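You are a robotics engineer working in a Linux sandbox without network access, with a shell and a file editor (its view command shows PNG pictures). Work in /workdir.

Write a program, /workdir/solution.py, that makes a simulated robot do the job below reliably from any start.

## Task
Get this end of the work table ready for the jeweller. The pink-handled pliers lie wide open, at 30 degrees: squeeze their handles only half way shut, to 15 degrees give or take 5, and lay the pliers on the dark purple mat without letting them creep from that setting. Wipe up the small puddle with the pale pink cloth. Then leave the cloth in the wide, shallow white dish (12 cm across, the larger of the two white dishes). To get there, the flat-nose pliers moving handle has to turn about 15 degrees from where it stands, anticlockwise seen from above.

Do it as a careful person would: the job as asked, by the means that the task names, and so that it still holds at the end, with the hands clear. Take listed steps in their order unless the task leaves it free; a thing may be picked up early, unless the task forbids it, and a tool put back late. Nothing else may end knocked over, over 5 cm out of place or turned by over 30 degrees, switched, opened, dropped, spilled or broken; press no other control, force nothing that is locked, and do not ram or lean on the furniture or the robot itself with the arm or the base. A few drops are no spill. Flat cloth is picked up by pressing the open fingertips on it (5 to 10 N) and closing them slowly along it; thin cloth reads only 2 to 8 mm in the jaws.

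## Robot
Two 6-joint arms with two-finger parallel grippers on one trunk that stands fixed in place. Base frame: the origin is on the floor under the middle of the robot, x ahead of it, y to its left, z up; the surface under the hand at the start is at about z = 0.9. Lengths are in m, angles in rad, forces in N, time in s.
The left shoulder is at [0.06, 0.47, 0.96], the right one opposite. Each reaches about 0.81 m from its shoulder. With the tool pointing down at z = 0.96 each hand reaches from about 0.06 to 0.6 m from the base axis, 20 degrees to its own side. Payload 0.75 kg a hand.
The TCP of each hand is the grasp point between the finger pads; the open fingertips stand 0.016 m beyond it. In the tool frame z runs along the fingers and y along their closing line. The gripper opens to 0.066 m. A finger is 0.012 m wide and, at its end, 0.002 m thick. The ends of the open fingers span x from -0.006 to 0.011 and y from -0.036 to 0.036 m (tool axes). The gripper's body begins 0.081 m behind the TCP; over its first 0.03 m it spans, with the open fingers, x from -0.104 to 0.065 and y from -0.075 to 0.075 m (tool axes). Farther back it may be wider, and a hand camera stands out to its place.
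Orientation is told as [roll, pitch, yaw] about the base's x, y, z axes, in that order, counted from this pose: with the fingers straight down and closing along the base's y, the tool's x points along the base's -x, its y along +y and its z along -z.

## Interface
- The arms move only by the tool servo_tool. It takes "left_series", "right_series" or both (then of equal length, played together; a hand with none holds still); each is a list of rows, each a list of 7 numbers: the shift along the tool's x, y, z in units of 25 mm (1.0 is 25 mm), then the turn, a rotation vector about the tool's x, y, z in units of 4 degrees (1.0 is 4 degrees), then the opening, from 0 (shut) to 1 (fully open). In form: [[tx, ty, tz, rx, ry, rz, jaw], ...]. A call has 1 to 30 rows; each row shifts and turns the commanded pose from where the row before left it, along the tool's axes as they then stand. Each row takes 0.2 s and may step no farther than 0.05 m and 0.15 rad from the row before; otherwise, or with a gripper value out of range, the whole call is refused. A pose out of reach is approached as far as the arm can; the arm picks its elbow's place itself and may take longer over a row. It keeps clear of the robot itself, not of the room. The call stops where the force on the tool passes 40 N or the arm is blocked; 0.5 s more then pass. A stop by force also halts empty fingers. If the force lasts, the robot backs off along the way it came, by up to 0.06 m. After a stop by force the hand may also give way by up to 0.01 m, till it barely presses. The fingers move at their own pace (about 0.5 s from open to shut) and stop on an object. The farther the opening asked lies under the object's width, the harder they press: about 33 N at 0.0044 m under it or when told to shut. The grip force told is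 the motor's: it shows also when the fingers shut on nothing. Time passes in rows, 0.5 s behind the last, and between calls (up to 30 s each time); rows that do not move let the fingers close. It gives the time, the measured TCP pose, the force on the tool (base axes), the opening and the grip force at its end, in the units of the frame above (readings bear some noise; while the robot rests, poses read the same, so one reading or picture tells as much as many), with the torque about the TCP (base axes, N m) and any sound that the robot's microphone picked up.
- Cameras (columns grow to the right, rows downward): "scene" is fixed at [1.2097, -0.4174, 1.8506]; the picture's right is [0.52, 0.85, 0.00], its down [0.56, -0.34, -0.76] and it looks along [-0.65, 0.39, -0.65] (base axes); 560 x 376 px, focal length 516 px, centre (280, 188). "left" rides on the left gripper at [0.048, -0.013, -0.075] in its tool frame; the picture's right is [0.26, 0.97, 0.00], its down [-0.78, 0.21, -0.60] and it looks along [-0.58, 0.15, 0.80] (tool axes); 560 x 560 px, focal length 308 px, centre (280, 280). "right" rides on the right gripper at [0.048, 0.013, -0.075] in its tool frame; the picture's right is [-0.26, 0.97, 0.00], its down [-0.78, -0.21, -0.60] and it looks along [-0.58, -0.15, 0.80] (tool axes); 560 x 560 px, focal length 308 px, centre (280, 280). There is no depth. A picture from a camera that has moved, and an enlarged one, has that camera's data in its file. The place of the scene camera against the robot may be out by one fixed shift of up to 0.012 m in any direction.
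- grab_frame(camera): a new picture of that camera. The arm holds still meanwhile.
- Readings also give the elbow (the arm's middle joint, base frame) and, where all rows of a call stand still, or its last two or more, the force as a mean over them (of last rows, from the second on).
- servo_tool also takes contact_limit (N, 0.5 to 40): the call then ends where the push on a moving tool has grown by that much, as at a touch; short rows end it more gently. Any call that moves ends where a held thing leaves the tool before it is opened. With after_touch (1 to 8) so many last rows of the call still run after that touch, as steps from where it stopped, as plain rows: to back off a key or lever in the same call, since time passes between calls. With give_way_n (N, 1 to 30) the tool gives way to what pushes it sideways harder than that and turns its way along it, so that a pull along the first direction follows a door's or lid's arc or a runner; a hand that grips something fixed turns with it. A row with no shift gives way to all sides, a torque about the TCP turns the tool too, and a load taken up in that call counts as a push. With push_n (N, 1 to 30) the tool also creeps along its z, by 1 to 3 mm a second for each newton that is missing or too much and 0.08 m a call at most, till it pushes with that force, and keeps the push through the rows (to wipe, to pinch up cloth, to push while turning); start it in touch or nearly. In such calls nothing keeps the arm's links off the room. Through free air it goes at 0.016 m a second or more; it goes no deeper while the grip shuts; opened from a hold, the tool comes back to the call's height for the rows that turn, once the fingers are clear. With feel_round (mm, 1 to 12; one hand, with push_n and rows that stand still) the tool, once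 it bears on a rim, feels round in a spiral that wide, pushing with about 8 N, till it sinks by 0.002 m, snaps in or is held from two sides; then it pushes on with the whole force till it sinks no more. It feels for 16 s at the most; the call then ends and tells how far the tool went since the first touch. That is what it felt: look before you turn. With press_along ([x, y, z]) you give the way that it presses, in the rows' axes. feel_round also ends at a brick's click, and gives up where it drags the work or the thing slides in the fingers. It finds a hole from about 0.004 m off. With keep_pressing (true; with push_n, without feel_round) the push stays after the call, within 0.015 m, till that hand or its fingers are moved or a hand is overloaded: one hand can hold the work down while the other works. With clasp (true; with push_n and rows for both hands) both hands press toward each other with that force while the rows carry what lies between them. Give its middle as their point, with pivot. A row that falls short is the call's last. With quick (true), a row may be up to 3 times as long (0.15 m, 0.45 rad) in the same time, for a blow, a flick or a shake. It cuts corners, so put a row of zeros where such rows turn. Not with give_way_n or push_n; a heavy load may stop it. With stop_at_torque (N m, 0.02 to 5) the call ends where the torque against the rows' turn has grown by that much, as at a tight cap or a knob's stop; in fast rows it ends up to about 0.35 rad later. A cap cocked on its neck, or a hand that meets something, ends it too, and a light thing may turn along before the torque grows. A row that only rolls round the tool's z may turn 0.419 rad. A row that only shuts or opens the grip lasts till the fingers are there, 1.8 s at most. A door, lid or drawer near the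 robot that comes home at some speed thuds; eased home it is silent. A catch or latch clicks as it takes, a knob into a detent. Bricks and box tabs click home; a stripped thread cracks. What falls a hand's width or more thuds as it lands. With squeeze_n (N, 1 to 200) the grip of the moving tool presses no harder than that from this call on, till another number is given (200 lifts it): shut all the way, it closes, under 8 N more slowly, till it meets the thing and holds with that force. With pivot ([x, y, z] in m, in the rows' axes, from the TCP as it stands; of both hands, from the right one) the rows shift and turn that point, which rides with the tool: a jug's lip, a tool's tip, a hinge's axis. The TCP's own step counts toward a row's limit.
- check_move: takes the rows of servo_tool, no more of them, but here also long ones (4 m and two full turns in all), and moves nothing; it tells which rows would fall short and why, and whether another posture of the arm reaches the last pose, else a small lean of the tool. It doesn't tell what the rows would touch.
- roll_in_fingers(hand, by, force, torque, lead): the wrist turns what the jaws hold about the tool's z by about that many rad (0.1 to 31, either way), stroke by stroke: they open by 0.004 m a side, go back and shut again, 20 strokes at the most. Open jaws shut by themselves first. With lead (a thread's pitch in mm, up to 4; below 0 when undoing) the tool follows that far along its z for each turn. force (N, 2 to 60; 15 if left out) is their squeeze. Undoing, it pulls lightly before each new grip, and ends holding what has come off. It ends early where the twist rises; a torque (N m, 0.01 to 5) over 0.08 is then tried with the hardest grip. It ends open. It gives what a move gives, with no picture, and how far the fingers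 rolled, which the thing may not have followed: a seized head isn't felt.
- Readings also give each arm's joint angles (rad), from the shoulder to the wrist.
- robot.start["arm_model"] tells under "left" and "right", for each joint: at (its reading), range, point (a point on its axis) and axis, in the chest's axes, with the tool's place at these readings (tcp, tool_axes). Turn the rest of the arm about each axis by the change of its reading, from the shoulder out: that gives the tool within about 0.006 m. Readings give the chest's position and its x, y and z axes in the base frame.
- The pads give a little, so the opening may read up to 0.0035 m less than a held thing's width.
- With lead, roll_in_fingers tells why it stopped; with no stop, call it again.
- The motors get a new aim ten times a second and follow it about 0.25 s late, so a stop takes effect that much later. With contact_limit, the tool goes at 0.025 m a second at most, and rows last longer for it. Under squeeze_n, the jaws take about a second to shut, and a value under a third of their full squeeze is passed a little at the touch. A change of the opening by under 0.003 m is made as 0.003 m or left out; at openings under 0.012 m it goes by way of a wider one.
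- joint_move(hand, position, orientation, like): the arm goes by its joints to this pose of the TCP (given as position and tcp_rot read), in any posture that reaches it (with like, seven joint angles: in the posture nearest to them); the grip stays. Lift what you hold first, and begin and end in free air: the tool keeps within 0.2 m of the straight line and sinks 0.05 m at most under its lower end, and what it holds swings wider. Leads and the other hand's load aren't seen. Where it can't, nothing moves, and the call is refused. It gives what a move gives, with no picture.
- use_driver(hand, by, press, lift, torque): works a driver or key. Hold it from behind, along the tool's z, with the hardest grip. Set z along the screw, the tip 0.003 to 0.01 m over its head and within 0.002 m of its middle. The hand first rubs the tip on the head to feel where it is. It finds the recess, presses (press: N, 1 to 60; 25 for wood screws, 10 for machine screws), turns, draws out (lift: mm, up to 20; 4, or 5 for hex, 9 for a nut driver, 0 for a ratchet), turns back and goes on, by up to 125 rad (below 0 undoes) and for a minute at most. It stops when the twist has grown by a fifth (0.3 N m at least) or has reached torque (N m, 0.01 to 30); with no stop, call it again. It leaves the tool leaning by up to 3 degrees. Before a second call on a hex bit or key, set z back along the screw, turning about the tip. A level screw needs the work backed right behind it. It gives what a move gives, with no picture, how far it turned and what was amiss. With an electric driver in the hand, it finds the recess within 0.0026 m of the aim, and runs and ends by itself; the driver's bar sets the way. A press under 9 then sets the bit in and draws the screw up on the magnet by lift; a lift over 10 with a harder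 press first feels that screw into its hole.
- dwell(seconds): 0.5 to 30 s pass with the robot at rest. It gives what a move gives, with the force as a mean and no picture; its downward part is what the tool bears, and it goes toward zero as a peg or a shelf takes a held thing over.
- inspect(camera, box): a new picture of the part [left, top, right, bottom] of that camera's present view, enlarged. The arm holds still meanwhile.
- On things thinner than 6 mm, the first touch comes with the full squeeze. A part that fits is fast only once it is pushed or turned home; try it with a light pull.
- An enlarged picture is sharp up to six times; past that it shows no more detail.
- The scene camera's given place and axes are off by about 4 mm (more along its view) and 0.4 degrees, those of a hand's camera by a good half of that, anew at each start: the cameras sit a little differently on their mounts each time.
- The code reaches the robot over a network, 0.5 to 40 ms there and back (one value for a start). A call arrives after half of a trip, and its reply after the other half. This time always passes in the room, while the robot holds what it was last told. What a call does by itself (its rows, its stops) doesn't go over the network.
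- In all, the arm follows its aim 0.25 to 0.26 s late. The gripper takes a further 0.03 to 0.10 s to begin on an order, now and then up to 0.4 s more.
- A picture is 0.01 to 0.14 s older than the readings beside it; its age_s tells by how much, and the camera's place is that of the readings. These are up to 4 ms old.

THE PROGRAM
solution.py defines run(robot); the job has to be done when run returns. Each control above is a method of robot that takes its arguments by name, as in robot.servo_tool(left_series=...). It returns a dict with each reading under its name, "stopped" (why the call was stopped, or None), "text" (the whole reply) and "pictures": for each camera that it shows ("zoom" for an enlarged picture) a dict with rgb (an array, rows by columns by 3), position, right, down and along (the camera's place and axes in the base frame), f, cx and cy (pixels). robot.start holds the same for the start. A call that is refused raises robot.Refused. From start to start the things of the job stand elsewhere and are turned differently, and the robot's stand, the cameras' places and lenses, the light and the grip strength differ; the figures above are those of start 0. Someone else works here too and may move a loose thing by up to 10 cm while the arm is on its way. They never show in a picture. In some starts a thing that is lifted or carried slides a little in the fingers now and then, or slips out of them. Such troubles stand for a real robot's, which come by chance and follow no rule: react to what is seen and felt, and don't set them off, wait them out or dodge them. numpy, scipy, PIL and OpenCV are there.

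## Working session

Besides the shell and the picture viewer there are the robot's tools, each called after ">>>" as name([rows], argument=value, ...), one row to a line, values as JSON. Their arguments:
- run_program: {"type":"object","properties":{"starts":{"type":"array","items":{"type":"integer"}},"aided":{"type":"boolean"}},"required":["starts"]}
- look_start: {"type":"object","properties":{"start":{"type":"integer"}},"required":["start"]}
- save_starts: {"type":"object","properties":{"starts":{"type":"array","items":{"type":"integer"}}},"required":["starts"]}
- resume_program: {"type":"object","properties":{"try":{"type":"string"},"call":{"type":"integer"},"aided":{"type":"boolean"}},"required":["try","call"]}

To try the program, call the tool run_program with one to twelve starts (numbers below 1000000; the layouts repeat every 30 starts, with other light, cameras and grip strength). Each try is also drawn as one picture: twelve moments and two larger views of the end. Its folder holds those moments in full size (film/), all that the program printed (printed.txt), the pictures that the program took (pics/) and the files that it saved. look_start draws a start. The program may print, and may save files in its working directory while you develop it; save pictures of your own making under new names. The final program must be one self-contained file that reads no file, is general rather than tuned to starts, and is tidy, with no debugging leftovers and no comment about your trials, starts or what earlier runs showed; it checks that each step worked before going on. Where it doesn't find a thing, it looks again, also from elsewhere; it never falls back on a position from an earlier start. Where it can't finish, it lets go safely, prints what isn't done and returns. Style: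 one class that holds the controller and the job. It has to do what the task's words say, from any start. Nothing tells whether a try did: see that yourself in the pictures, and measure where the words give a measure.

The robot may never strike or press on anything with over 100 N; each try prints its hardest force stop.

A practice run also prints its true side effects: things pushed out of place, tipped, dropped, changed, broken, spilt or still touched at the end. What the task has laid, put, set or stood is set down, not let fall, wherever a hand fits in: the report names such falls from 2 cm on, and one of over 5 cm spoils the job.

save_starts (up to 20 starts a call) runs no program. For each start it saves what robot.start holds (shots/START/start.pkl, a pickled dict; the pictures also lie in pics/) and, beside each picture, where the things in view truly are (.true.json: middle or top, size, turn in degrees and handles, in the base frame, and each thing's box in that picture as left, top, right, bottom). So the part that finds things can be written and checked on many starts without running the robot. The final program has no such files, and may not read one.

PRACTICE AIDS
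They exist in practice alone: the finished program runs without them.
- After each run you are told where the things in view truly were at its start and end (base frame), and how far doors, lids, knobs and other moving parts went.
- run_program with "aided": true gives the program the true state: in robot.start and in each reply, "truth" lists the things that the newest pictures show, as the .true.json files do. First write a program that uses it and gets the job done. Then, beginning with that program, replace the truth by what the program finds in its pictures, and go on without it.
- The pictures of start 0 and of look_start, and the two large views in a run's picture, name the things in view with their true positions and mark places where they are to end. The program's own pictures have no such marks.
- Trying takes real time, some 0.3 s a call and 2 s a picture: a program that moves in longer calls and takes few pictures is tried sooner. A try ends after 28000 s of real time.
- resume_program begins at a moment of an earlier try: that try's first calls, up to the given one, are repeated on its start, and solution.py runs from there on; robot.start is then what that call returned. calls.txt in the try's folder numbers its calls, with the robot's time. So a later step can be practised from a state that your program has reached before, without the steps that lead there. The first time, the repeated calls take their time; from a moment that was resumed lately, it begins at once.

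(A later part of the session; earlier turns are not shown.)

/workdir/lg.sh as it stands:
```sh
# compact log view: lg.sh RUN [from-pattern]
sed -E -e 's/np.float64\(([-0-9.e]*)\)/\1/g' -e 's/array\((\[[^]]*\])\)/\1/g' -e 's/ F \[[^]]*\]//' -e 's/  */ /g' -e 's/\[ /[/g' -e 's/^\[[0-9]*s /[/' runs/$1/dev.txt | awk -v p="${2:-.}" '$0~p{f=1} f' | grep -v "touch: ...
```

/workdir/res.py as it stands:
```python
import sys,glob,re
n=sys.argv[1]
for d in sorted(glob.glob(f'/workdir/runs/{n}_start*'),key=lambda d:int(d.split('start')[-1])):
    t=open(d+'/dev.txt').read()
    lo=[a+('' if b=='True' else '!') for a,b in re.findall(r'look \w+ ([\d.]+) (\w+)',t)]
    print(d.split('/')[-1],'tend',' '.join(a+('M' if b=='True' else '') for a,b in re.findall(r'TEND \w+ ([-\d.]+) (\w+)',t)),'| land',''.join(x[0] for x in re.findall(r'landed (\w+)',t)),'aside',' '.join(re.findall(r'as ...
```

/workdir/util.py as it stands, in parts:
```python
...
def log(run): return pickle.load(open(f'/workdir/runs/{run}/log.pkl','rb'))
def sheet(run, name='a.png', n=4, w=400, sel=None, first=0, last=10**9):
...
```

>>> run_program(starts=[43,44,46,48,51,55,67,72,74,79,80,101], aided=true)

```text
start 43: the program ran to its end; ended at 224 s after 161 calls; force stops 0; side effects: none; picture: runs/033_start43/film.png
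truly, at the start (base frame, m): flat-nose pliers moving handle middle [0.529, -0.097, 0.905], turned to 30.0 degrees (shut 0.0, open 30.0); flat-nose pliers middle [0.487, -0.097, 0.905], turned -96.0 degrees; bead mat top [0.327, -0.153, 0.904], turned 111.0 degrees; polishing cloth middle [0.388, 0.056, 0.901], its own corners [[0.461, 0.135, 0.902], [0.314, 0.129, 0.902], [0.316, -0.018, 0.901], [0.463, -0.011, 0.901]], 100% lying open; drip dish top [0.587, 0.153, 0.904], turned -175.0 degrees; bead mat middle [0.327, -0.153, 0.902], turned 111.0 degrees; plain ring middle [0.42, 0.18, 0.903], turned 180.0 degrees; plain ring middle [0.47, 0.18, 0.903], turned 180.0 degrees; ring reducing press ram middle [0.47, 0.36, 1.037], slid to -0.0 (shut 0.0, open 0.046); drip dish middle [0.587, 0.153, 0.911], turned -175.0 degrees; ring reducing press lever middle [0.5, 0.334, 1.203], turned to -0.0 degrees (shut 0.0, open 65.0)
truly, at the end (base frame, m): flat-nose pliers moving handle middle [0.333, -0.133, 0.909], turned to 15.6 degrees (shut 0.0, open 30.0); flat-nose pliers middle [0.31, -0.16, 0.909], turned -60.0 degrees; bead mat top [0.322, -0.156, 0.904], turned 112.0 degrees; polishing cloth middle [0.591, 0.156, 0.924], its own corners [[0.59, 0.165, 0.908], [0.537, 0.151, 0.91], [0.551, 0.137, 0.905], [0.634, 0.145, 0.91]], 27% lying open; drip dish top [0.587, 0.153, 0.904], turned -175.0 degrees; ring reducing press ram middle [0.47, 0.36, 1.037], slid to -0.0 (shut 0.0, open 0.046); ring reducing press lever middle [0.5, 0.334, 1.203], turned to -0.0 degrees (shut 0.0, open 65.0); glass bead middle [0.571, 0.488, 0.909], turned 175.0 degrees; glass bead middle [0.57, 0.471, 0.909], turned -161.0 degrees; glass bead middle [0.57, 0.446, 0.909], turned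 -177.0 degrees; glass bead middle [0.571, 0.43, 0.909], turned -161.0 degrees; glass bead middle [0.571, 0.413, 0.909], turned 157.0 degrees; glass bead middle [0.57, 0.389, 0.909], turned -178.0 degrees; glass bead middle [0.59, 0.447, 0.909], turned -159.0 degrees; glass bead middle [0.589, 0.43, 0.909], turned 174.0 degrees; glass bead middle [0.571, 0.373, 0.909], turned 161.0 degrees
truly, parts that move: flat-nose pliers moving handle turns from 0 (shut) to 30 (open) degrees: 30 at the start, 15.4 to 30 on the way, 15.6 at the end; ring reducing press ram slides from 0 (shut) to 46 (open) mm: -0 at the start, -0 to -0 on the way, -0 at the end; ring reducing press lever turns from 0 (shut) to 65 (open) degrees: -0 at the start, -0 to -0 on the way, -0 at the end
Done: the pliers lie half shut on the mat, the table is dry and the cloth is in the dish.

start 44: the program ran to its end; ended at 326 s after 220 calls; force stops 0; side effects: none; picture: runs/033_start44/film.png
truly, at the start (base frame, m): flat-nose pliers moving handle middle [0.542, -0.14, 0.905], turned to 30.0 degrees (shut 0.0, open 30.0); flat-nose pliers middle [0.503, -0.155, 0.905], turned -75.0 degrees; bead mat top [0.317, -0.281, 0.904], turned -78.0 degrees; polishing cloth middle [0.388, 0.006, 0.901], its own corners [[0.461, 0.085, 0.902], [0.314, 0.079, 0.902], [0.316, -0.068, 0.901], [0.463, -0.061, 0.901]], 100% lying open; drip dish top [0.582, 0.119, 0.904], turned 177.0 degrees; plain ring middle [0.42, 0.13, 0.903], turned 180.0 degrees; bead mat middle [0.317, -0.281, 0.902], turned -78.0 degrees; plain ring middle [0.47, 0.13, 0.903], turned 180.0 degrees; ring reducing press ram middle [0.47, 0.31, 1.037], slid to -0.0 (shut 0.0, open 0.046); ring reducing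 press lever middle [0.5, 0.284, 1.203], turned to -0.0 degrees (shut 0.0, open 65.0); drip dish middle [0.582, 0.119, 0.911], turned 177.0 degrees; glass bead middle [0.589, 0.321, 0.909], turned 176.0 degrees
truly, at the end (base frame, m): flat-nose pliers moving handle middle [0.332, -0.261, 0.909], turned to 15.0 degrees (shut 0.0, open 30.0); flat-nose pliers middle [0.305, -0.283, 0.909], turned -71.0 degrees; bead mat top [0.317, -0.281, 0.904], turned -78.0 degrees; polishing cloth middle [0.583, 0.119, 0.919], its own corners [[0.602, 0.114, 0.913], [0.549, 0.109, 0.916], [0.55, 0.086, 0.905], [0.592, 0.118, 0.909]], 24% lying open; drip dish top [0.582, 0.119, 0.904], turned 177.0 degrees; ring reducing press ram middle [0.47, 0.31, 1.037], slid to -0.0 (shut 0.0, open 0.046); bead mat middle [0.317, -0.281, 0.902], turned -78.0 degrees; ring reducing press lever middle [0.5, 0.284, 1.203], turned to -0.0 degrees (shut 0.0, open 65.0); bead sorting tray middle [0.605, 0.38, 0.91], turned 180.0 degrees
truly, parts that move: flat-nose pliers moving handle turns from 0 (shut) to 30 (open) degrees: 30 at the start, 8.8 to 30 on the way, 15 at the end; ring reducing press ram slides from 0 (shut) to 46 (open) mm: -0 at the start, -0 to -0 on the way, -0 at the end; ring reducing press lever turns from 0 (shut) to 65 (open) degrees: -0 at the start, -0 to -0 on the way, -0 at the end
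Done: the pliers lie half shut on the mat, the table is dry and the cloth is in the dish.

start 46: the program ran to its end; ended at 309 s after 201 calls; force stops 0; side effects: none; picture: runs/033_start46/film.png
truly, at the start (base frame, m): flat-nose pliers moving handle middle [0.573, -0.187, 0.905], turned to 30.0 degrees (shut 0.0, open 30.0); flat-nose pliers middle [0.551, -0.223, 0.905], turned -38.0 degrees; bead mat top [0.356, -0.27, 0.904], turned -120.0 degrees; polishing cloth middle [0.438, -0.043, 0.901], its own corners [[0.511, 0.035, 0.902], [0.364, 0.029, 0.902], [0.366, -0.118, 0.901], [0.513, -0.111, 0.901]], 100% lying open; drip dish top [0.618, 0.119, 0.904], turned 37.0 degrees; bead mat middle [0.356, -0.27, 0.902], turned -120.0 degrees; plain ring middle [0.47, 0.08, 0.903], turned -180.0 degrees; plain ring middle [0.52, 0.08, 0.903], turned -180.0 degrees; ring reducing press ram middle [0.52, 0.26, 1.037], slid to -0.0 (shut 0.0, open 0.046); ring reducing press lever middle [0.55, 0.234, 1.203], turned to -0.0 degrees (shut 0.0, open 65.0); drip dish middle [0.618, 0.119, 0.911], turned 37.0 degrees; glass bead middle [0.621, 0.273, 0.909], turned 161.0 degrees; glass bead middle [0.62, 0.289, 0.909], turned -178.0 degrees; glass bead middle [0.639, 0.272, 0.909], turned 176.0 degrees; glass bead middle [0.621, 0.314, 0.909], turned 157.0 degrees
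truly, at the end (base frame, m): flat-nose pliers moving handle middle [0.379, -0.265, 0.909], turned to 17.3 degrees (shut 0.0, open 30.0); flat-nose pliers middle [0.343, -0.263, 0.909], turned -112.0 degrees; bead mat top [0.356, -0.27, 0.904], turned -120.0 degrees; polishing cloth middle [0.626, 0.12, 0.917], its own corners [[0.628, 0.166, 0.905], [0.604, 0.11, 0.905], [0.654, 0.05, 0.921], [0.62, 0.122, 0.905]], 31% lying open; drip dish top [0.618, 0.119, 0.904], turned 37.0 degrees; bead mat middle [0.356, -0.27, 0.902], turned -120.0 degrees; ring reducing press ram middle [0.52, 0.26, 1.037], slid to -0.0 (shut 0.0, open 0.046); ring reducing press lever middle [0.55, 0.234, 1.203], turned to -0.0 degrees (shut 0.0, open 65.0); glass bead middle [0.62, 0.405, 0.909], turned -175.0 degrees; glass bead middle [0.621, 0.389, 0.909], turned 175.0 degrees; glass bead middle [0.62, 0.371, 0.909], turned -161.0 degrees; glass bead middle [0.639, 0.405, 0.909], turned 163.0 degrees; glass bead middle [0.62, 0.346, 0.909], turned -177.0 degrees; glass bead middle [0.64, 0.387, 0.909], turned 166.0 degrees; glass bead middle [0.62, 0.331, 0.909], turned -161.0 degrees; glass bead middle [0.639, 0.372, 0.909], turned -163.0 degrees
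truly, parts that move: flat-nose pliers moving handle turns from 0 (shut) to 30 (open) degrees: 30 at the start, 13.9 to 30 on the way, 17.3 at the end; ring reducing press ram slides from 0 (shut) to 46 (open) mm: -0 at the start, -0 to -0 on the way, -0 at the end; ring reducing press lever turns from 0 (shut) to 65 (open) degrees: -0 at the start, -0 to -0 on the way, -0 at the end
Done: the pliers lie half shut on the mat, the table is dry and the cloth is in the dish.

start 48: the program ran to its end; ended at 363 s after 220 calls; force stops 0; side effects: none; picture: runs/033_start48/film.png
truly, at the start (base frame, m): flat-nose pliers moving handle middle [0.561, -0.14, 0.905], turned to 30.0 degrees (shut 0.0, open 30.0); flat-nose pliers middle [0.532, -0.111, 0.905], turned -142.0 degrees; bead mat top [0.445, -0.24, 0.904], turned 90.0 degrees; polishing cloth middle [0.438, 0.057, 0.901], its own corners [[0.511, 0.135, 0.902], [0.364, 0.129, 0.902], [0.366, -0.018, 0.901], [0.513, -0.011, 0.901]], 100% lying open; drip dish top [0.665, 0.222, 0.904], turned -3.0 degrees; bead mat middle [0.445, -0.24, 0.902], turned 90.0 degrees; plain ring middle [0.47, 0.18, 0.903], turned -180.0 degrees; plain ring middle [0.52, 0.18, 0.903], turned -180.0 degrees; ring reducing press ram middle [0.52, 0.36, 1.037], slid to -0.0 (shut 0.0, open 0.046); ring reducing press lever middle [0.55, 0.334, 1.203], turned to -0.0 degrees (shut 0.0, open 65.0); drip dish middle [0.665, 0.222, 0.911], turned -3.0 degrees
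truly, at the end (base frame, m): flat-nose pliers moving handle middle [0.464, -0.218, 0.909], turned to 17.4 degrees (shut 0.0, open 30.0); flat-nose pliers middle [0.432, -0.233, 0.909], turned -82.0 degrees; bead mat top [0.448, -0.238, 0.904], turned 90.0 degrees; polishing cloth middle [0.662, 0.23, 0.917], its own corners [[0.684, 0.259, 0.905], [0.637, 0.222, 0.908], [0.699, 0.238, 0.906], [0.663, 0.22, 0.912]], 28% lying open; drip dish top [0.665, 0.222, 0.904], turned -3.0 degrees; ring reducing press ram middle [0.52, 0.36, 1.037], slid to -0.0 (shut 0.0, open 0.046); ring reducing press lever middle [0.55, 0.334, 1.203], turned to -0.0 degrees (shut 0.0, open 65.0); bead mat middle [0.448, -0.238, 0.902], turned 90.0 degrees; glass bead middle [0.621, 0.414, 0.909], turned 157.0 degrees; glass bead middle [0.62, 0.389, 0.909], turned -178.0 degrees; glass bead middle [0.621, 0.373, 0.909], turned 161.0 degrees; plain ring middle [0.47, 0.18, 0.903], turned -180.0 degrees; glass bead middle [0.64, 0.388, 0.909], turned 156.0 degrees; glass bead middle [0.639, 0.372, 0.909], turned 176.0 degrees; bead sorting tray middle [0.655, 0.43, 0.91], turned 180.0 degrees
truly, parts that move: flat-nose pliers moving handle turns from 0 (shut) to 30 (open) degrees: 30 at the start, 15.4 to 30 on the way, 17.4 at the end; ring reducing press ram slides from 0 (shut) to 46 (open) mm: -0 at the start, -0 to -0 on the way, -0 at the end; ring reducing press lever turns from 0 (shut) to 65 (open) degrees: -0 at the start, -0 to -0 on the way, -0 at the end
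Done: the pliers lie half shut on the mat, the table is dry and the cloth is in the dish.

start 51: the program ran to its end; ended at 241 s after 165 calls; force stops 0; side effects: none; picture: runs/033_start51/film.png
truly, at the start (base frame, m): flat-nose pliers moving handle middle [0.523, -0.065, 0.905], turned to 30.0 degrees (shut 0.0, open 30.0); flat-nose pliers middle [0.484, -0.051, 0.905], turned -117.0 degrees; bead mat top [0.313, -0.134, 0.904], turned -21.0 degrees; polishing cloth middle [0.388, 0.106, 0.901], its own corners [[0.461, 0.185, 0.902], [0.314, 0.179, 0.902], [0.316, 0.032, 0.901], [0.463, 0.039, 0.901]], 100% lying open; drip dish top [0.591, 0.224, 0.904], turned 27.0 degrees; plain ring middle [0.42, 0.23, 0.903], turned 180.0 degrees; plain ring middle [0.47, 0.23, 0.903], turned 180.0 degrees; ring reducing press ram middle [0.47, 0.41, 1.037], slid to -0.0 (shut 0.0, open 0.046); drip dish middle [0.591, 0.224, 0.911], turned 27.0 degrees; bead mat middle [0.313, -0.134, 0.902], turned -21.0 degrees; glass bead middle [0.571, 0.423, 0.909], turned 161.0 degrees; glass bead middle [0.589, 0.421, 0.909], turned 176.0 degrees; glass bead middle [0.622, 0.422, 0.909], turned 171.0 degrees
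truly, at the end (base frame, m): flat-nose pliers moving handle middle [0.33, -0.157, 0.909], turned to 16.6 degrees (shut 0.0, open 30.0); flat-nose pliers middle [0.325, -0.122, 0.909], turned 169.0 degrees; bead mat top [0.317, -0.131, 0.904], turned -20.0 degrees; polishing cloth middle [0.585, 0.222, 0.922], its own corners [[0.566, 0.251, 0.905], [0.516, 0.211, 0.918], [0.591, 0.201, 0.905], [0.629, 0.228, 0.908]], 31% lying open; drip dish top [0.591, 0.224, 0.904], turned 27.0 degrees; ring reducing press ram middle [0.47, 0.41, 1.037], slid to -0.0 (shut 0.0, open 0.046); glass bead middle [0.571, 0.423, 0.909], turned 161.0 degrees; plain ring middle [0.42, 0.23, 0.903], turned 180.0 degrees; glass bead middle [0.589, 0.421, 0.909], turned 176.0 degrees; bead sorting tray middle [0.605, 0.48, 0.91], turned 180.0 degrees; plain ring middle [0.47, 0.23, 0.903], turned 180.0 degrees; glass bead middle [0.622, 0.422, 0.909], turned 171.0 degrees; bead mat middle [0.317, -0.131, 0.902], turned -20.0 degrees
truly, parts that move: flat-nose pliers moving handle turns from 0 (shut) to 30 (open) degrees: 30 at the start, 15.1 to 30 on the way, 16.6 at the end; ring reducing press ram slides from 0 (shut) to 46 (open) mm: -0 at the start, -0 to -0 on the way, -0 at the end; ring reducing press lever turns from 0 (shut) to 65 (open) degrees: -0 at the start, -0 to -0 on the way, -0 at the end
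Done: the pliers lie half shut on the mat, the table is dry and the cloth is in the dish.

start 55: the program ran to its end; ended at 247 s after 172 calls; force stops 0; side effects: none; picture: runs/033_start55/film.png
truly, at the start (base frame, m): flat-nose pliers moving handle middle [0.518, -0.155, 0.905], turned to 30.0 degrees (shut 0.0, open 30.0); flat-nose pliers middle [0.489, -0.126, 0.905], turned -141.0 degrees; bead mat top [0.327, -0.201, 0.904], turned -88.0 degrees; polishing cloth middle [0.388, 0.057, 0.901], its own corners [[0.461, 0.135, 0.902], [0.314, 0.129, 0.902], [0.316, -0.018, 0.901], [0.463, -0.011, 0.901]], 100% lying open; drip dish top [0.609, 0.213, 0.904], turned 134.0 degrees; plain ring middle [0.42, 0.18, 0.903], turned -180.0 degrees; bead mat middle [0.327, -0.201, 0.902], turned -88.0 degrees; plain ring middle [0.47, 0.18, 0.903], turned -180.0 degrees; ring reducing press ram middle [0.47, 0.36, 1.037], slid to -0.0 (shut 0.0, open 0.046); ring reducing press lever middle [0.5, 0.334, 1.203], turned to -0.0 degrees (shut 0.0, open 65.0); drip dish middle [0.609, 0.213, 0.911], turned 134.0 degrees
truly, at the end (base frame, m): flat-nose pliers moving handle middle [0.307, -0.213, 0.909], turned to 16.5 degrees (shut 0.0, open 30.0); flat-nose pliers middle [0.338, -0.196, 0.909], turned 100.0 degrees; bead mat top [0.327, -0.201, 0.904], turned -88.0 degrees; polishing cloth middle [0.604, 0.203, 0.924], its own corners [[0.587, 0.187, 0.905], [0.536, 0.195, 0.905], [0.621, 0.205, 0.905], [0.643, 0.195, 0.906]], 26% lying open; drip dish top [0.609, 0.213, 0.904], turned 134.0 degrees; ring reducing press ram middle [0.47, 0.36, 1.037], slid to -0.0 (shut 0.0, open 0.046); ring reducing press lever middle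 [0.5, 0.334, 1.203], turned to -0.0 degrees (shut 0.0, open 65.0); bead mat middle [0.327, -0.201, 0.902], turned -88.0 degrees; plain ring middle [0.42, 0.18, 0.903], turned -180.0 degrees; plain ring middle [0.47, 0.18, 0.903], turned -180.0 degrees
truly, parts that move: flat-nose pliers moving handle turns from 0 (shut) to 30 (open) degrees: 30 at the start, 14.5 to 30 on the way, 16.5 at the end; ring reducing press ram slides from 0 (shut) to 46 (open) mm: -0 at the start, -0 to -0 on the way, -0 at the end; ring reducing press lever turns from 0 (shut) to 65 (open) degrees: -0 at the start, -0 to -0 on the way, -0 at the end
Done: the pliers lie half shut on the mat, the table is dry and the cloth is in the dish.

start 67: the program ran to its end; ended at 266 s after 180 calls; force stops 0; side effects: none; picture: runs/033_start67/film.png
truly, at the start (base frame, m): flat-nose pliers moving handle middle [0.501, -0.179, 0.905], turned to 30.0 degrees (shut 0.0, open 30.0); flat-nose pliers middle [0.491, -0.219, 0.905], turned -21.0 degrees; bead mat top [0.31, -0.317, 0.904], turned 58.0 degrees; polishing cloth middle [0.388, -0.044, 0.901], its own corners [[0.461, 0.035, 0.902], [0.314, 0.029, 0.902], [0.316, -0.118, 0.901], [0.463, -0.111, 0.901]], 100% lying open; drip dish top [0.557, 0.101, 0.904], turned 97.0 degrees; plain ring middle [0.42, 0.08, 0.903], turned 180.0 degrees; bead mat middle [0.31, -0.317, 0.902], turned 58.0 degrees; plain ring middle [0.47, 0.08, 0.903], turned 180.0 degrees; ring reducing press ram middle [0.47, 0.26, 1.037], slid to -0.0 (shut 0.0, open 0.046); drip dish middle [0.557, 0.101, 0.911], turned 97.0 degrees; ring reducing press lever middle [0.5, 0.234, 1.203], turned to -0.0 degrees (shut 0.0, open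 65.0)
truly, at the end (base frame, m): flat-nose pliers moving handle middle [0.288, -0.321, 0.909], turned to 14.8 degrees (shut 0.0, open 30.0); flat-nose pliers middle [0.323, -0.324, 0.909], turned 65.0 degrees; bead mat top [0.31, -0.317, 0.904], turned 58.0 degrees; polishing cloth middle [0.571, 0.095, 0.92], its own corners [[0.593, 0.102, 0.908], [0.555, 0.094, 0.91], [0.54, 0.079, 0.905], [0.582, 0.093, 0.912]], 23% lying open; drip dish top [0.557, 0.101, 0.904], turned 97.0 degrees; bead mat middle [0.31, -0.317, 0.902], turned 58.0 degrees; ring reducing press ram middle [0.47, 0.26, 1.037], slid to -0.0 (shut 0.0, open 0.046); ring reducing press lever middle [0.5, 0.234, 1.203], turned to -0.0 degrees (shut 0.0, open 65.0); bead sorting tray middle [0.605, 0.33, 0.91], turned 180.0 degrees
truly, parts that move: flat-nose pliers moving handle turns from 0 (shut) to 30 (open) degrees: 30 at the start, 14.8 to 30 on the way, 14.8 at the end; ring reducing press ram slides from 0 (shut) to 46 (open) mm: -0 at the start, -0 to -0 on the way, -0 at the end; ring reducing press lever turns from 0 (shut) to 65 (open) degrees: -0 at the start, -0 to -0 on the way, -0 at the end
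Done: the pliers lie half shut on the mat, the table is dry and the cloth is in the dish.

start 72: the program ran to its end; ended at 387 s after 363 calls; force stops 0; side effects: none; picture: runs/033_start72/film.png
truly, at the start (base frame, m): flat-nose pliers moving handle middle [0.513, -0.186, 0.905], turned to 30.0 degrees (shut 0.0, open 30.0); flat-nose pliers middle [0.484, -0.156, 0.905], turned -143.0 degrees; bead mat top [0.311, -0.238, 0.904], turned 164.0 degrees; polishing cloth middle [0.388, 0.006, 0.901], its own corners [[0.461, 0.085, 0.902], [0.314, 0.079, 0.902], [0.316, -0.068, 0.901], [0.463, -0.061, 0.901]], 100% lying open; drip dish top [0.592, 0.173, 0.904], turned -165.0 degrees; plain ring middle [0.42, 0.13, 0.903], turned 180.0 degrees; plain ring middle [0.47, 0.13, 0.903], turned 180.0 degrees; bead mat middle [0.311, -0.238, 0.902], turned 164.0 degrees; ring reducing press ram middle [0.47, 0.31, 1.037], slid to -0.0 (shut 0.0, open 0.046); ring reducing press lever middle [0.5, 0.284, 1.203], turned to -0.0 degrees (shut 0.0, open 65.0); drip dish middle [0.592, 0.173, 0.911], turned -165.0 degrees; glass bead middle [0.589, 0.321, 0.909], turned 176.0 degrees
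truly, at the end (base frame, m): flat-nose pliers moving handle middle [0.501, -0.192, 0.905], turned to 0.8 degrees (shut 0.0, open 30.0); flat-nose pliers middle [0.476, -0.178, 0.905], turned -157.0 degrees; bead mat top [0.311, -0.238, 0.904], turned 164.0 degrees; polishing cloth middle [0.388, 0.006, 0.901], its own corners [[0.461, 0.085, 0.901], [0.314, 0.079, 0.902], [0.316, -0.068, 0.901], [0.463, -0.061, 0.901]], 100% lying open; drip dish top [0.592, 0.173, 0.904], turned -165.0 degrees; bead mat middle [0.311, -0.238, 0.902], turned 164.0 degrees; ring reducing press ram middle [0.47, 0.31, 1.037], slid to -0.0 (shut 0.0, open 0.046); ring reducing press lever middle [0.5, 0.284, 1.203], turned to -0.0 degrees (shut 0.0, open 65.0); plain ring middle [0.47, 0.13, 0.903], turned 180.0 degrees; plain ring middle [0.42, 0.13, 0.903], turned 180.0 degrees; chasing hammer middle [0.75, -0.02, 0.914], turned -176.0 degrees; composing table clasps drawer middle [0.6, -0.049, 0.736], slid to 0.0 (shut 0.0, open 0.668); bead sorting tray middle [0.605, 0.38, 0.91], turned 180.0 degrees; glass bead middle [0.589, 0.321, 0.909], turned 176.0 degrees; drip dish middle [0.592, 0.173, 0.911], turned -165.0 degrees; glass bead middle [0.621, 0.339, 0.909], turned -180.0 degrees
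truly, parts that move: flat-nose pliers moving handle turns from 0 (shut) to 30 (open) degrees: 30 at the start, 0 to 30 on the way, 0.8 at the end; ring reducing press ram slides from 0 (shut) to 46 (open) mm: -0 at the start, -0 to -0 on the way, -0 at the end; ring reducing press lever turns from 0 (shut) to 65 (open) degrees: -0 at the start, -0 to -0 on the way, -0 at the end; composing table clasps drawer slides from 0 (shut) to 668 (open) mm: 0 at the start, 0 to 0 on the way, 0 at the end; composing table chains drawer slides from 0 (shut) to 668 (open) mm: 0 at the start, 0 to 0 on the way, 0 at the end
Stopped: the pliers could not be brought half shut onto the mat. Not done: laying the pliers half shut on the mat; wiping up the puddle; leaving the cloth in the dish; making sure that the pliers still lie half shut on the mat.

start 74: the program ran to its end; ended at 263 s after 172 calls; force stops 0; side effects: none; picture: runs/033_start74/film.png
truly, at the start (base frame, m): flat-nose pliers moving handle middle [0.542, -0.14, 0.905], turned to 30.0 degrees (shut 0.0, open 30.0); flat-nose pliers middle [0.503, -0.155, 0.905], turned -75.0 degrees; bead mat top [0.317, -0.281, 0.904], turned -78.0 degrees; polishing cloth middle [0.388, 0.006, 0.901], its own corners [[0.461, 0.085, 0.902], [0.314, 0.079, 0.902], [0.316, -0.068, 0.901], [0.463, -0.061, 0.901]], 100% lying open; drip dish top [0.582, 0.119, 0.904], turned 177.0 degrees; bead mat middle [0.317, -0.281, 0.902], turned -78.0 degrees; plain ring middle [0.42, 0.13, 0.903], turned 180.0 degrees; plain ring middle [0.47, 0.13, 0.903], turned 180.0 degrees; ring reducing press ram middle [0.47, 0.31, 1.037], slid to -0.0 (shut 0.0, open 0.046); ring reducing press lever middle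 [0.5, 0.284, 1.203], turned to -0.0 degrees (shut 0.0, open 65.0); drip dish middle [0.582, 0.119, 0.911], turned 177.0 degrees; glass bead middle [0.571, 0.323, 0.909], turned 161.0 degrees; glass bead middle [0.589, 0.321, 0.909], turned 176.0 degrees; glass bead middle [0.59, 0.338, 0.909], turned 156.0 degrees
truly, at the end (base frame, m): flat-nose pliers moving handle middle [0.332, -0.261, 0.909], turned to 16.5 degrees (shut 0.0, open 30.0); flat-nose pliers middle [0.305, -0.284, 0.909], turned -69.0 degrees; bead mat top [0.317, -0.281, 0.904], turned -78.0 degrees; polishing cloth middle [0.579, 0.118, 0.917], its own corners [[0.599, 0.123, 0.905], [0.545, 0.121, 0.906], [0.536, 0.124, 0.906], [0.616, 0.116, 0.906]], 29% lying open; drip dish top [0.582, 0.119, 0.904], turned 177.0 degrees; ring reducing press ram middle [0.47, 0.31, 1.037], slid to -0.0 (shut 0.0, open 0.046); bead mat middle [0.317, -0.281, 0.902], turned -78.0 degrees; ring reducing press lever middle [0.5, 0.284, 1.203], turned to -0.0 degrees (shut 0.0, open 65.0)
truly, parts that move: flat-nose pliers moving handle turns from 0 (shut) to 30 (open) degrees: 30 at the start, 14.7 to 30 on the way, 16.5 at the end; ring reducing press ram slides from 0 (shut) to 46 (open) mm: -0 at the start, -0 to -0 on the way, -0 at the end; ring reducing press lever turns from 0 (shut) to 65 (open) degrees: -0 at the start, -0 to -0 on the way, -0 at the end
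Done: the pliers lie half shut on the mat, the table is dry and the cloth is in the dish.

start 79: the program ran to its end; ended at 248 s after 176 calls; force stops 0; side effects: none; picture: runs/033_start79/film.png
truly, at the start (base frame, m): flat-nose pliers moving handle middle [0.532, -0.059, 0.905], turned to 30.0 degrees (shut 0.0, open 30.0); flat-nose pliers middle [0.49, -0.064, 0.905], turned -90.0 degrees; bead mat top [0.383, -0.134, 0.904], turned 6.0 degrees; polishing cloth middle [0.388, 0.106, 0.901], its own corners [[0.461, 0.185, 0.902], [0.314, 0.179, 0.902], [0.316, 0.032, 0.901], [0.463, 0.039, 0.901]], 100% lying open; drip dish top [0.633, 0.209, 0.904], turned 174.0 degrees; plain ring middle [0.42, 0.23, 0.903], turned 180.0 degrees; plain ring middle [0.47, 0.23, 0.903], turned 180.0 degrees; bead mat middle [0.383, -0.134, 0.902], turned 6.0 degrees; ring reducing press ram middle [0.47, 0.41, 1.037], slid to -0.0 (shut 0.0, open 0.046); ring reducing press lever middle [0.5, 0.384, 1.203], turned to -0.0 degrees (shut 0.0, open 65.0); drip dish middle [0.633, 0.209, 0.911], turned 174.0 degrees
truly, at the end (base frame, m): flat-nose pliers moving handle middle [0.368, -0.108, 0.909], turned to 16.4 degrees (shut 0.0, open 30.0); flat-nose pliers middle [0.389, -0.136, 0.909], turned 17.0 degrees; bead mat top [0.385, -0.128, 0.904], turned 6.0 degrees; polishing cloth middle [0.632, 0.212, 0.917], its own corners [[0.623, 0.211, 0.905], [0.578, 0.241, 0.934], [0.613, 0.194, 0.905], [0.665, 0.234, 0.906]], 27% lying open; drip dish top [0.633, 0.209, 0.904], turned 174.0 degrees; ring reducing press ram middle [0.47, 0.41, 1.037], slid to -0.0 (shut 0.0, open 0.046); ring reducing press lever middle [0.5, 0.384,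 1.203], turned to -0.0 degrees (shut 0.0, open 65.0); glass bead middle [0.571, 0.423, 0.909], turned 161.0 degrees; plain ring middle [0.42, 0.23, 0.903], turned 180.0 degrees; glass bead middle [0.59, 0.438, 0.909], turned 156.0 degrees; glass bead middle [0.589, 0.421, 0.909], turned 176.0 degrees; bead sorting tray middle [0.605, 0.48, 0.91], turned 180.0 degrees; plain ring middle [0.47, 0.23, 0.903], turned 180.0 degrees; glass bead middle [0.62, 0.462, 0.909], turned -168.0 degrees; glass bead middle [0.622, 0.479, 0.909], turned 163.0 degrees; glass bead middle [0.621, 0.439, 0.909], turned -180.0 degrees
truly, parts that move: flat-nose pliers moving handle turns from 0 (shut) to 30 (open) degrees: 30 at the start, 14.8 to 30 on the way, 16.4 at the end; ring reducing press ram slides from 0 (shut) to 46 (open) mm: -0 at the start, -0 to -0 on the way, -0 at the end; ring reducing press lever turns from 0 (shut) to 65 (open) degrees: -0 at the start, -0 to -0 on the way, -0 at the end; composing table clasps drawer slides from 0 (shut) to 668 (open) mm: 0 at the start, 0 to 0 on the way, 0 at the end; composing table chains drawer slides from 0 (shut) to 668 (open) mm: 0 at the start, 0 to 0 on the way, 0 at the end
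Done: the pliers lie half shut on the mat, the table is dry and the cloth is in the dish.

start 80: the program ran to its end; ended at 279 s after 176 calls; force stops 0; side effects: none; picture: runs/033_start80/film.png
truly, at the start (base frame, m): flat-nose pliers moving handle middle [0.532, -0.159, 0.905], turned to 30.0 degrees (shut 0.0, open 30.0); flat-nose pliers middle [0.491, -0.164, 0.905], turned -90.0 degrees; bead mat top [0.339, -0.229, 0.904], turned -5.0 degrees; polishing cloth middle [0.388, 0.007, 0.901], its own corners [[0.461, 0.085, 0.902], [0.314, 0.079, 0.902], [0.316, -0.068, 0.901], [0.463, -0.061, 0.901]], 100% lying open; drip dish top [0.596, 0.129, 0.904], turned 97.0 degrees; plain ring middle [0.42, 0.13, 0.903], turned -180.0 degrees; bead mat middle [0.339, -0.229, 0.902], turned -5.0 degrees; plain ring middle [0.47, 0.13, 0.903], turned -180.0 degrees; ring reducing press ram middle [0.47, 0.31, 1.037], slid to -0.0 (shut 0.0, open 0.046); ring reducing press lever middle [0.5, 0.284, 1.203], turned to -0.0 degrees (shut 0.0, open 65.0); drip dish middle [0.596, 0.129, 0.911], turned 97.0 degrees
truly, at the end (base frame, m): flat-nose pliers moving handle middle [0.324, -0.21, 0.909], turned to 15.6 degrees (shut 0.0, open 30.0); flat-nose pliers middle [0.338, -0.243, 0.909], turned 2.0 degrees; bead mat top [0.339, -0.231, 0.904], turned -5.0 degrees; polishing cloth middle [0.601, 0.126, 0.918], its own corners [[0.61, 0.186, 0.929], [0.557, 0.103, 0.905], [0.602, 0.084, 0.905], [0.585, 0.131, 0.905]], 28% lying open; drip dish top [0.596, 0.129, 0.904], turned 97.0 degrees; ring reducing press ram middle [0.47, 0.31, 1.037], slid to -0.0 (shut 0.0, open 0.046); ring reducing press lever middle [0.5, 0.284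, 1.203], turned to -0.0 degrees (shut 0.0, open 65.0); bead mat middle [0.339, -0.231, 0.902], turned -5.0 degrees
truly, parts that move: flat-nose pliers moving handle turns from 0 (shut) to 30 (open) degrees: 30 at the start, 15.4 to 30 on the way, 15.6 at the end; ring reducing press ram slides from 0 (shut) to 46 (open) mm: -0 at the start, -0 to -0 on the way, -0 at the end; ring reducing press lever turns from 0 (shut) to 65 (open) degrees: -0 at the start, -0 to -0 on the way, -0 at the end
Done: the pliers lie half shut on the mat, the table is dry and the cloth is in the dish.

start 101: the program ran to its end; ended at 258 s after 171 calls; force stops 0; side effects: none; picture: runs/033_start101/film.png
truly, at the start (base frame, m): flat-nose pliers moving handle middle [0.539, -0.04, 0.905], turned to 30.0 degrees (shut 0.0, open 30.0); flat-nose pliers middle [0.508, -0.068, 0.905], turned -55.0 degrees; bead mat top [0.3, -0.134, 0.904], turned 91.0 degrees; polishing cloth middle [0.388, 0.106, 0.901], its own corners [[0.461, 0.185, 0.902], [0.314, 0.179, 0.902], [0.316, 0.032, 0.901], [0.463, 0.039, 0.901]], 100% lying open; drip dish top [0.601, 0.301, 0.904], turned -5.0 degrees; plain ring middle [0.42, 0.23, 0.903], turned 180.0 degrees; plain ring middle [0.47, 0.23, 0.903], turned 180.0 degrees; bead mat middle [0.3, -0.134, 0.902], turned 91.0 degrees; ring reducing press lever middle [0.5, 0.384, 1.203], turned to -0.0 degrees (shut 0.0, open 65.0); ring reducing press ram middle [0.47, 0.41, 1.037], slid to -0.0 (shut 0.0, open 0.046); drip dish middle [0.601, 0.301, 0.911], turned -5.0 degrees
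truly, at the end (base frame, m): flat-nose pliers moving handle middle [0.317, -0.119, 0.909], turned to 14.1 degrees (shut 0.0, open 30.0); flat-nose pliers middle [0.286, -0.135, 0.909], turned -83.0 degrees; bead mat top [0.299, -0.135, 0.904], turned 91.0 degrees; polishing cloth middle [0.598, 0.306, 0.917], its own corners [[0.61, 0.314, 0.905], [0.583, 0.247, 0.921], [0.634, 0.302, 0.906], [0.613, 0.329, 0.905]], 24% lying open; drip dish top [0.601, 0.301, 0.904], turned -5.0 degrees; ring reducing press ram middle [0.47, 0.41, 1.037], slid to -0.0 (shut 0.0, open 0.046); ring reducing press lever middle [0.5, 0.384, 1.203], turned to -0.0 degrees (shut 0.0, open 65.0); glass bead middle [0.57, 0.439, 0.909], turned -178.0 degrees; glass bead middle [0.571, 0.423, 0.909], turned 161.0 degrees; plain ring middle [0.42, 0.23, 0.903], turned 180.0 degrees; glass bead middle [0.59, 0.438, 0.909], turned 156.0 degrees; glass bead middle [0.589, 0.421, 0.909], turned 176.0 degrees; bead sorting tray middle [0.605, 0.48, 0.91], turned 180.0 degrees; plain ring middle [0.47, 0.23, 0.903], turned 180.0 degrees; glass bead middle [0.621, 0.498, 0.909], turned 165.0 degrees; glass bead middle [0.622, 0.479, 0.909], turned 163.0 degrees
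truly, parts that move: flat-nose pliers moving handle turns from 0 (shut) to 30 (open) degrees: 30 at the start, 14.1 to 30 on the way, 14.1 at the end; ring reducing press lever turns from 0 (shut) to 65 (open) degrees: -0 at the start, -0 to -0 on the way, -0 at the end; ring reducing press ram slides from 0 (shut) to 46 (open) mm: -0 at the start, -0 to -0 on the way, -0 at the end; composing table clasps drawer slides from 0 (shut) to 668 (open) mm: 0 at the start, 0 to 0 on the way, 0 at the end; composing table chains drawer slides from 0 (shut) to 668 (open) mm: 0 at the start, 0 to 0 on the way, 0 at the end
Done: the pliers lie half shut on the mat, the table is dry and the cloth is in the dish.
```

```bash
cd /workdir && python3 res.py 033 | cut -c1-230; sed -E -e 's/np.float64\(([-0-9.e]*)\)/\1/g' -e 's/array\((\[[^]]*\])\)/\1/g' -e 's/  */ /g' -e 's/\[ /[/g' -e 's/^\[[0-9]*s /[/' -e 's/ tilt 0//' -e 's/swing.*yaw (.*) F/F/' runs/033_start72/dev.txt | grep -v "travel" | head -75 | cut -c1-165
```

```text
033_start43 tend 17.3 0.4 -0.3M | land TT aside 0.2 drawn 0 pinch 1 drops ['0.0'] stow T lost 0 otherstops 0 looks 5 [] 
033_start44 tend 16.9 0.1 -5.3 -0.2 -0.6M | land TTTT aside 1.7 0.9 drawn 0 pinch 2 drops ['0.0'] stow T lost 1 otherstops 0 looks 10 [] 
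033_start46 tend 16.9 -1.1 -1.2 1.9M | land TTT aside 2.9 1.7 drawn 0 pinch 2 drops ['0.0'] stow T lost 0 otherstops 0 looks 8 ['0.56!'] 
033_start48 tend 15.7 0.0 2.0 2.2M | land TTT aside 2.8 2.9 drawn 0 pinch 2 drops ['0.0'] stow T lost 3 otherstops 0 looks 8 [] 
033_start51 tend 16.3 -0.1 1.5M | land TT aside 0.8 drawn 0 pinch 1 drops ['0.0'] stow T lost 0 otherstops 0 looks 7 [] 
033_start55 tend 16.5 -0.9 0.5M | land TT aside 1.5 drawn 0 pinch 1 drops ['0.0'] stow T lost 1 otherstops 0 looks 7 ['0.7!'] 
033_start67 tend 16.5 -0.1 -1.4M | land TT aside 1.4 drawn 0 pinch 2 drops ['0.0'] stow T lost 2 otherstops 0 looks 8 ['0.63!'] 
033_start72 tend 18.1 -15.2 -15.6 -15.6 -15.6 -15.6 -15.0 -15.4 -15.5 -15.5 -15.2 -14.9 | land TFFFFFFFFFFF aside  drawn 0 pinch 0 drops [] stow  lost 0 otherstops 0 looks 24 ['0.42!', '0.33!', '0.47!', '0.43!', '0.6!', '0.45!', '
033_start74 tend 16.3 -0.8 1.5M | land TT aside 1.1 drawn 0 pinch 2 drops ['0.0'] stow T lost 1 otherstops 0 looks 8 [] 
033_start79 tend 17.0 -0.5 1.7M | land TT aside 2.0 drawn 0 pinch 1 drops ['0.0'] stow T lost 0 otherstops 0 looks 6 ['0.53!', '0.5!'] 
033_start80 tend 16.7 0.4 0.3M | land TT aside 0.1 drawn 0 pinch 2 drops ['0.0'] stow T lost 0 otherstops 0 looks 7 [] 
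033_start101 tend 16.6 0.4 -1.7M | land TT aside 0.2 drawn 0 pinch 1 drops ['0.0'] stow T lost 0 otherstops 0 looks 9 ['0.59!', '0.64!', '0.52!'] 
[#9] press [480.4 286.3 900. ]
[#9] CKPT tend_pliers call 8
[#11] TEND False 18.1 False
[#15] look right 0.42 False error [-6.2 -3.2 5.3] [10.7 1.7 -7.3]
[#15] pliers ([462.6, -169.9, 905. , 18.6, 29.8], 0.981, 0.94, 1.0) TRUE [0.471, -0.178, 0.905] open 30.0 yaw -143.0
[#17] close_in p [477.8 -165.3 946.4] F [-13.6, -10.7, -4.1] w 66.0 g 0.1 TRUE piv [0.471, -0.178, 0.905] open 30.0 yaw -143.0
[#18] pliers ([462.2, -175. , 905. , 18.2, 28.2], 1.01, 0.94, 0.95) TRUE [0.471, -0.178, 0.905] open 30.0 yaw -143.0
[#23] close_in p [479. -170.1 933.2] F [17.6, 13.2, 0.6] w 66.0 g 0.1 TRUE piv [0.471, -0.178, 0.905] open 30.0 yaw -143.0
[#24] pliers ([463.5, -177.1, 905. , 17.9, 28.4], 0.968, 0.94, 0.92) TRUE [0.471, -0.178, 0.905] open 30.0 yaw -143.0
[#26] close_in p [480.9 -172.2 931.8] F [-18.3, -12.7, -3.4] w 66.0 g 0.1 TRUE piv [0.471, -0.178, 0.905] open 30.0 yaw -143.0
[#27] pliers ([463.8, -176.1, 905. , 17.8, 28.6], 1.026, 0.94, 0.95) TRUE [0.471, -0.178, 0.905] open 30.0 yaw -143.0
[#27] sink [-1.6 1.3 -14.4] 8.5
[#28] sink [-2.2 -1. -12. ] 6.9
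[#29] sink [0.5 0.9 -2.9] 12.0
[#30] sink [-0.5 0.1 0.3] 12.3
[#31] touch: gap 3.7 sunk 1.2 [10.9, 8.1, 8.8]
[#32] touch: gap 2.5 sunk 0.0 [13.4, 8.9, 9.9]
[#33] landed True p [481.1 -170.9 918.6] F [-4.8, -2.3, -1.5] w 66.0 g 0.1 TRUE piv [0.471, -0.178, 0.905] open 30.0 yaw -143.0
[#34] pliers ([465.4, -177.8, 905. , 17.5, 28.4], 1.005, 0.93, 0.95) TRUE [0.471, -0.178, 0.905] open 30.0 yaw -143.0
[#35] squeezed p [481.1 -171.2 918.8] F [16.7, 11.6, 7.7] w 62.9 g 0.0 TRUE piv [0.471, -0.178, 0.905] open 30.0 yaw -143.0
[#36] pliers ([465.6, -177.8, 905. , 17.6, 28.3], 1.0, 0.93, 0.95) TRUE [0.471, -0.178, 0.905] open 30.0 yaw -143.0
[#37] squeezed p [481. -170.2 918.4] F [16.0, 11.6, 8.0] w 59.8 g 0.0 TRUE piv [0.47, -0.178, 0.905] open 29.3 yaw -143.0
[#38] pliers ([465.1, -177.4, 905. , 17.7, 27.5], 0.996, 0.93, 0.92) TRUE [0.47, -0.178, 0.905] open 29.3 yaw -143.0
[#39] squeezed p [480.2 -170.9 918.2] F [14.7, 12.1, 6.2] w 56.9 g 0.0 TRUE piv [0.47, -0.177, 0.905] open 28.8 yaw -143.0
[#40] pliers ([465.2, -177.1, 905. , 17.8, 27.2], 1.0, 0.93, 0.92) TRUE [0.47, -0.177, 0.905] open 28.8 yaw -143.0
[#41] squeezed p [480.3 -171. 918. ] F [4.8, 3.4, 3.1] w 54.0 g 0.0 TRUE piv [0.47, -0.176, 0.905] open 27.4 yaw -143.0
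[#42] pliers ([464.8, -176.2, 905. , 17.9, 25.9], 0.999, 0.93, 0.92) TRUE [0.47, -0.176, 0.905] open 27.4 yaw -143.0
[#43] squeezed p [480. -171. 917.9] F [3.3, 2.5, 2.1] w 50.9 g 0.1 TRUE piv [0.47, -0.176, 0.905] open 26.4 yaw -144.0
[#44] pliers ([464.7, -175.5, 905. , 18. , 25. ], 0.999, 0.93, 0.92) TRUE [0.47, -0.176, 0.905] open 26.4 yaw -144.0
[#46] squeezed p [480.5 -171.7 917.6] F [9.9, 6.4, 4.0] w 48.7 g 0.5 TRUE piv [0.47, -0.176, 0.905] open 25.6 yaw -144.0
[#47] pliers ([464.9, -175.8, 905. , 18.1, 24.2], 1.001, 0.93, 0.92) TRUE [0.47, -0.176, 0.905] open 25.6 yaw -144.0
[#49] squeezed p [480.4 -172.1 917.7] F [-7.4, -5.2, -3.1] w 47.3 g 0.2 TRUE piv [0.47, -0.177, 0.905] open 24.2 yaw -144.0
[#50] pliers ([465.2, -176.4, 905. , 18.3, 22.9], 1.003, 0.93, 0.92) TRUE [0.47, -0.177, 0.905] open 24.2 yaw -144.0
[#52] squeezed p [480.3 -171.6 917.9] F [3.1, 2.3, -1.1] w 46.3 g 0.4 TRUE piv [0.47, -0.177, 0.905] open 22.9 yaw -145.0
[#53] pliers ([465. , -176.1, 905. , 18.6, 21.6], 0.999, 0.93, 0.92) TRUE [0.47, -0.177, 0.905] open 22.9 yaw -145.0
[#55] squeezed p [480.3 -171.9 917.8] F [-6.0, -5.2, -3.1] w 44.4 g 0.5 TRUE piv [0.47, -0.177, 0.905] open 20.1 yaw -146.0
[#56] pliers ([465. , -176.3, 905. , 18.5, 18.9], 1.003, 0.93, 0.92) TRUE [0.47, -0.177, 0.905] open 20.1 yaw -146.0
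[#58] squeezed p [480.5 -172. 918. ] F [4.7, 2.7, 1.0] w 43.4 g 0.0 TRUE piv [0.469, -0.178, 0.905] open 0.1 yaw -155.0
[#59] pliers ([464.5, -177.1, 905. , 18.7, -0.2], 1.022, 0.94, 0.9) TRUE [0.469, -0.178, 0.905] open 0.1 yaw -155.0
[#65] look right 0.33 False error [-0.5 2.9 3.1] [14.5 -1.6 -10.4]
[#65] pliers ([461. , -172.1, 905. , 19.3, -0.2], 0.967, 0.94, 1.0) TRUE [0.469, -0.178, 0.905] open 0.1 yaw -155.0
[#65] TEND True -15.2 False
[#69] look right 0.47 False error [-6.8 -3.5 6. ] [11.7 2.6 -9.5]
[#69] pliers ([458.3, -169.8, 905. , 19.9, -0.3], 1.003, 0.94, 1.0) TRUE [0.469, -0.178, 0.905] open 0.1 yaw -155.0
[#71] close_in p [507.1 -151.8 951.4] F [-22.2, -16.9, -6.5] w 66.0 g 0.0 TRUE piv [0.469, -0.178, 0.905] open 0.1 yaw -155.0
[#72] pliers ([461.4, -171.7, 905. , 20. , -0.7], 1.028, 0.95, 1.0) TRUE [0.469, -0.178, 0.905] open 0.1 yaw -155.0
[#75] close_in p [509.6 -155. 930.6] F [1.4, 2.0, 0.6] w 15.6 g 0.0 TRUE piv [0.469, -0.178, 0.905] open 0.1 yaw -155.0
[#76] pliers ([462.4, -174. , 905. , 19.5, -0.9], 0.99, 0.92, 0.57) TRUE [0.469, -0.178, 0.905] open 0.1 yaw -155.0
[#76] sink [2.2 -1.7 -10. ] 6.3
[#77] sink [-0.3 -0.8 -10. ] 2.3
[#78] sink [0.2 -0.7 -5.7] 2.6
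[#79] sink [-0.3 -0.9 -5.7] -1.4
[#80] sink [-0.3 -0.8 -5.5] -5.2
[#81] sink [-0.3 -0.8 -5.5] -9.2
[#82] sink [-0.3 -0.7 -5.5] -13.2
[#83] touch: gap 9.1 sunk -0.2 [4.6, 5.1, 16.8]
[#84] landed False p [511.4 -156.5 925.2] F [1.4, 2.4, 12.8] w 15.6 g 0.1 TRUE piv [0.47, -0.177, 0.905] open -0.0 yaw -156.0
[#89] look right 0.43 False error [-6.6 -3.2 6.6] [13.2 3.6 -10.8]
[#89] pliers ([456.9, -175.1, 905. , 19.2, -0.6], 0.97, 0.95, 1.0) TRUE [0.468, -0.179, 0.905] open -0.0 yaw -156.0
[#89] TEND True -15.6 False
[#93] look right 0.6 False error [-7.4 -5.7 5.8] [9.5 3.4 -5.1]
[#93] pliers ([456.2, -171.7, 905. , 19.6, -0.5], 1.013, 0.94, 1.0) TRUE [0.468, -0.179, 0.905] open -0.0 yaw -156.0
[#95] close_in p [504.9 -153.9 957.6] F [-21.6, -15.2, -7.1] w 65.8 g 0.0 TRUE piv [0.468, -0.179, 0.905] open -0.0 yaw -156.0
[#96] pliers ([460.8, -172.2, 905. , 19.7, -0.7], 1.026, 0.95, 1.0) TRUE [0.468, -0.179, 0.905] open -0.0 yaw -156.0
[#99] close_in p [508.9 -155.2 934.7] F [17.0, 13.3, 4.3] w 16.1 g 0.0 TRUE piv [0.468, -0.179, 0.905] open -0.0 yaw -156.0
[#100] pliers ([461.2, -175.3, 905. , 19.3, -1. ], 0.991, 0.94, 0.57) TRUE [0.468, -0.179, 0.905] open -0.0 yaw -156.0
[#102] close_in p [510. -158.3 937.4] F [9.1, 6.9, -1.6] w 16.1 g 0.1 TRUE piv [0.468, -0.179, 0.905] open -0.0 yaw -156.0
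[#103] pliers ([460.9, -175.2, 905. , 19.5, -0.9], 0.99, 0.91, 0.57) TRUE [0.468, -0.179, 0.905] open -0.0 yaw -156.0
[#103] sink [0.4 0.4 -16.7] -2.9
[#104] sink [-0.6 0.8 -17.3] -7.5
[#105] sink [-2. 1.1 -17.9] -12.1
[#106] touch: gap 21.5 sunk 12.9 [8.9, 5.9, 11.8]
[#107] touch: gap 8.7 sunk -0.1 [-6.7, -4.8, 2.4]
[#108] landed False p [511.5 -158.7 925.6] F [-20.2, -14.6, -4.4] w 16.1 g 0.1 TRUE piv [0.468, -0.18, 0.905] open -0.0 yaw -156.0
[#113] look right 0.45 False error [-6.8 -3.3 6.3] [13.3 4. -11.7]
```

```bash
cd /workdir && python3 - <<'E'
import util, numpy as np
util.sheet('033_start72',n=4,w=400,sel=lambda i,m,k:i in (8,13,14,55,58,75,99,102))
L=util.log('033_start72')
for i in range(43,59):
    m,k,r=L[i]
    if m=='servo_tool': print(i,[round(x[6]*66,1) for x in k['right_series']],round(r['right_gripper_width']*1000,1),r['right_grip_force'],r['time_s'],[o['now'] for o in r.get('truth',[]) if o['name'].endswith('moving handle')])
E
grep look runs/033_start72/dev.txt | cut -c1-90 | sed 's/  */ /g' | head -24 | paste - - | cut -c1-170
```

```text
44 [54.9] 54.7 0.0 54.0 [26.4]
45 [49.0] 48.7 0.5 55.1 [25.6]
47 [52.7] 52.3 0.1 56.9 [25.6]
48 [47.5] 47.3 0.2 57.6 [24.2]
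50 [51.3] 51.4 0.0 59.5 [24.1]
51 [46.0] 46.3 0.4 60.5 [22.9]
53 [50.3] 50.4 0.0 62.0 [22.9]
54 [44.5] 44.4 0.5 62.9 [20.1]
56 [48.4] 48.5 0.0 64.5 [20.0]
57 [43.0] 43.4 0.0 65.7 [0.1]
[20s #15] look right 0.42 False error [-6.2 -3.2 5.3] [10.7 1.7 -7.3]	[76s #65] look right 0.33 False error [-0.5 2.9 3.1] [ 14.5 -1.6 -10.4]
[80s #69] look right 0.47 False error [-6.8 -3.5 6. ] [11.7 2.6 -9.5]	[101s #89] look right 0.43 False error [-6.6 -3.2 6.6] [ 13.2 3.6 -10.8]
[105s #93] look right 0.6 False error [-7.4 -5.7 5.8] [ 9.5 3.4 -5.1]	[130s #113] look right 0.45 False error [-6.8 -3.3 6.3] [ 13.3 4. -11.7]
[134s #117] look right 0.45 False error [-6.7 -3.3 6.2] [12.5 2.8 -8.2]	[152s #135] look right 0.43 False error [-6.1 -3.3 6.2] [12.1 3. -7. ]
[157s #139] look right 0.43 False error [-6. -3.6 6.2] [12.2 2.4 -7.3]	[188s #173] look right 0.43 False error [-6.6 -2.9 6.3] [ 12.9 2.6 -11.2]
[192s #177] look right 0.62 False error [-6.9 -5.8 5.6] [ 9.9 2.3 -3.3]	[214s #199] look right 0.44 False error [-6.3 -3.2 6.1] [ 13.5 3. -11.6]
[217s #203] look right 0.45 False error [-6.1 -3.4 6.3] [12.3 1.9 -8.2]	[238s #223] look right 0.43 False error [-6.5 -2.6 6.2] [ 13.3 2.8 -12.5]
[242s #227] look right 0.6 False error [-6.9 -5.3 5.6] [10.9 1.7 -5.5]	[267s #248] look right 0.43 False error [-6.2 -3.1 6.1] [ 13.8 2.4 -11.4]
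[271s #252] look right 0.45 False error [-5.8 -3.6 6.2] [11.9 1.3 -7.5]	[294s #275] look right 0.43 False error [-6.2 -2.9 6.2] [ 13.3 2.5 -11. ]
[298s #279] look right 0.45 False error [-5.6 -3.4 5.8] [12.3 1.5 -9. ]	[324s #306] look right 0.43 False error [-6. -3.4 6.1] [ 11.9 2.3 -11.3]
[328s #310] look right 0.44 False error [-5.7 -3.4 5.8] [11.4 0.8 -8.5]	[352s #335] look right 0.42 False error [-5.9 -3.4 6.2] [ 11.6 1.9 -10.9]
[356s #339] look right 0.61 False error [-6.5 -5.2 5.2] [ 9.9 0.8 -5.5]	[383s #363] look right 0.42 False error [-6.3 -3.3 6.5] [ 12.9 2.3 -11.3]
```

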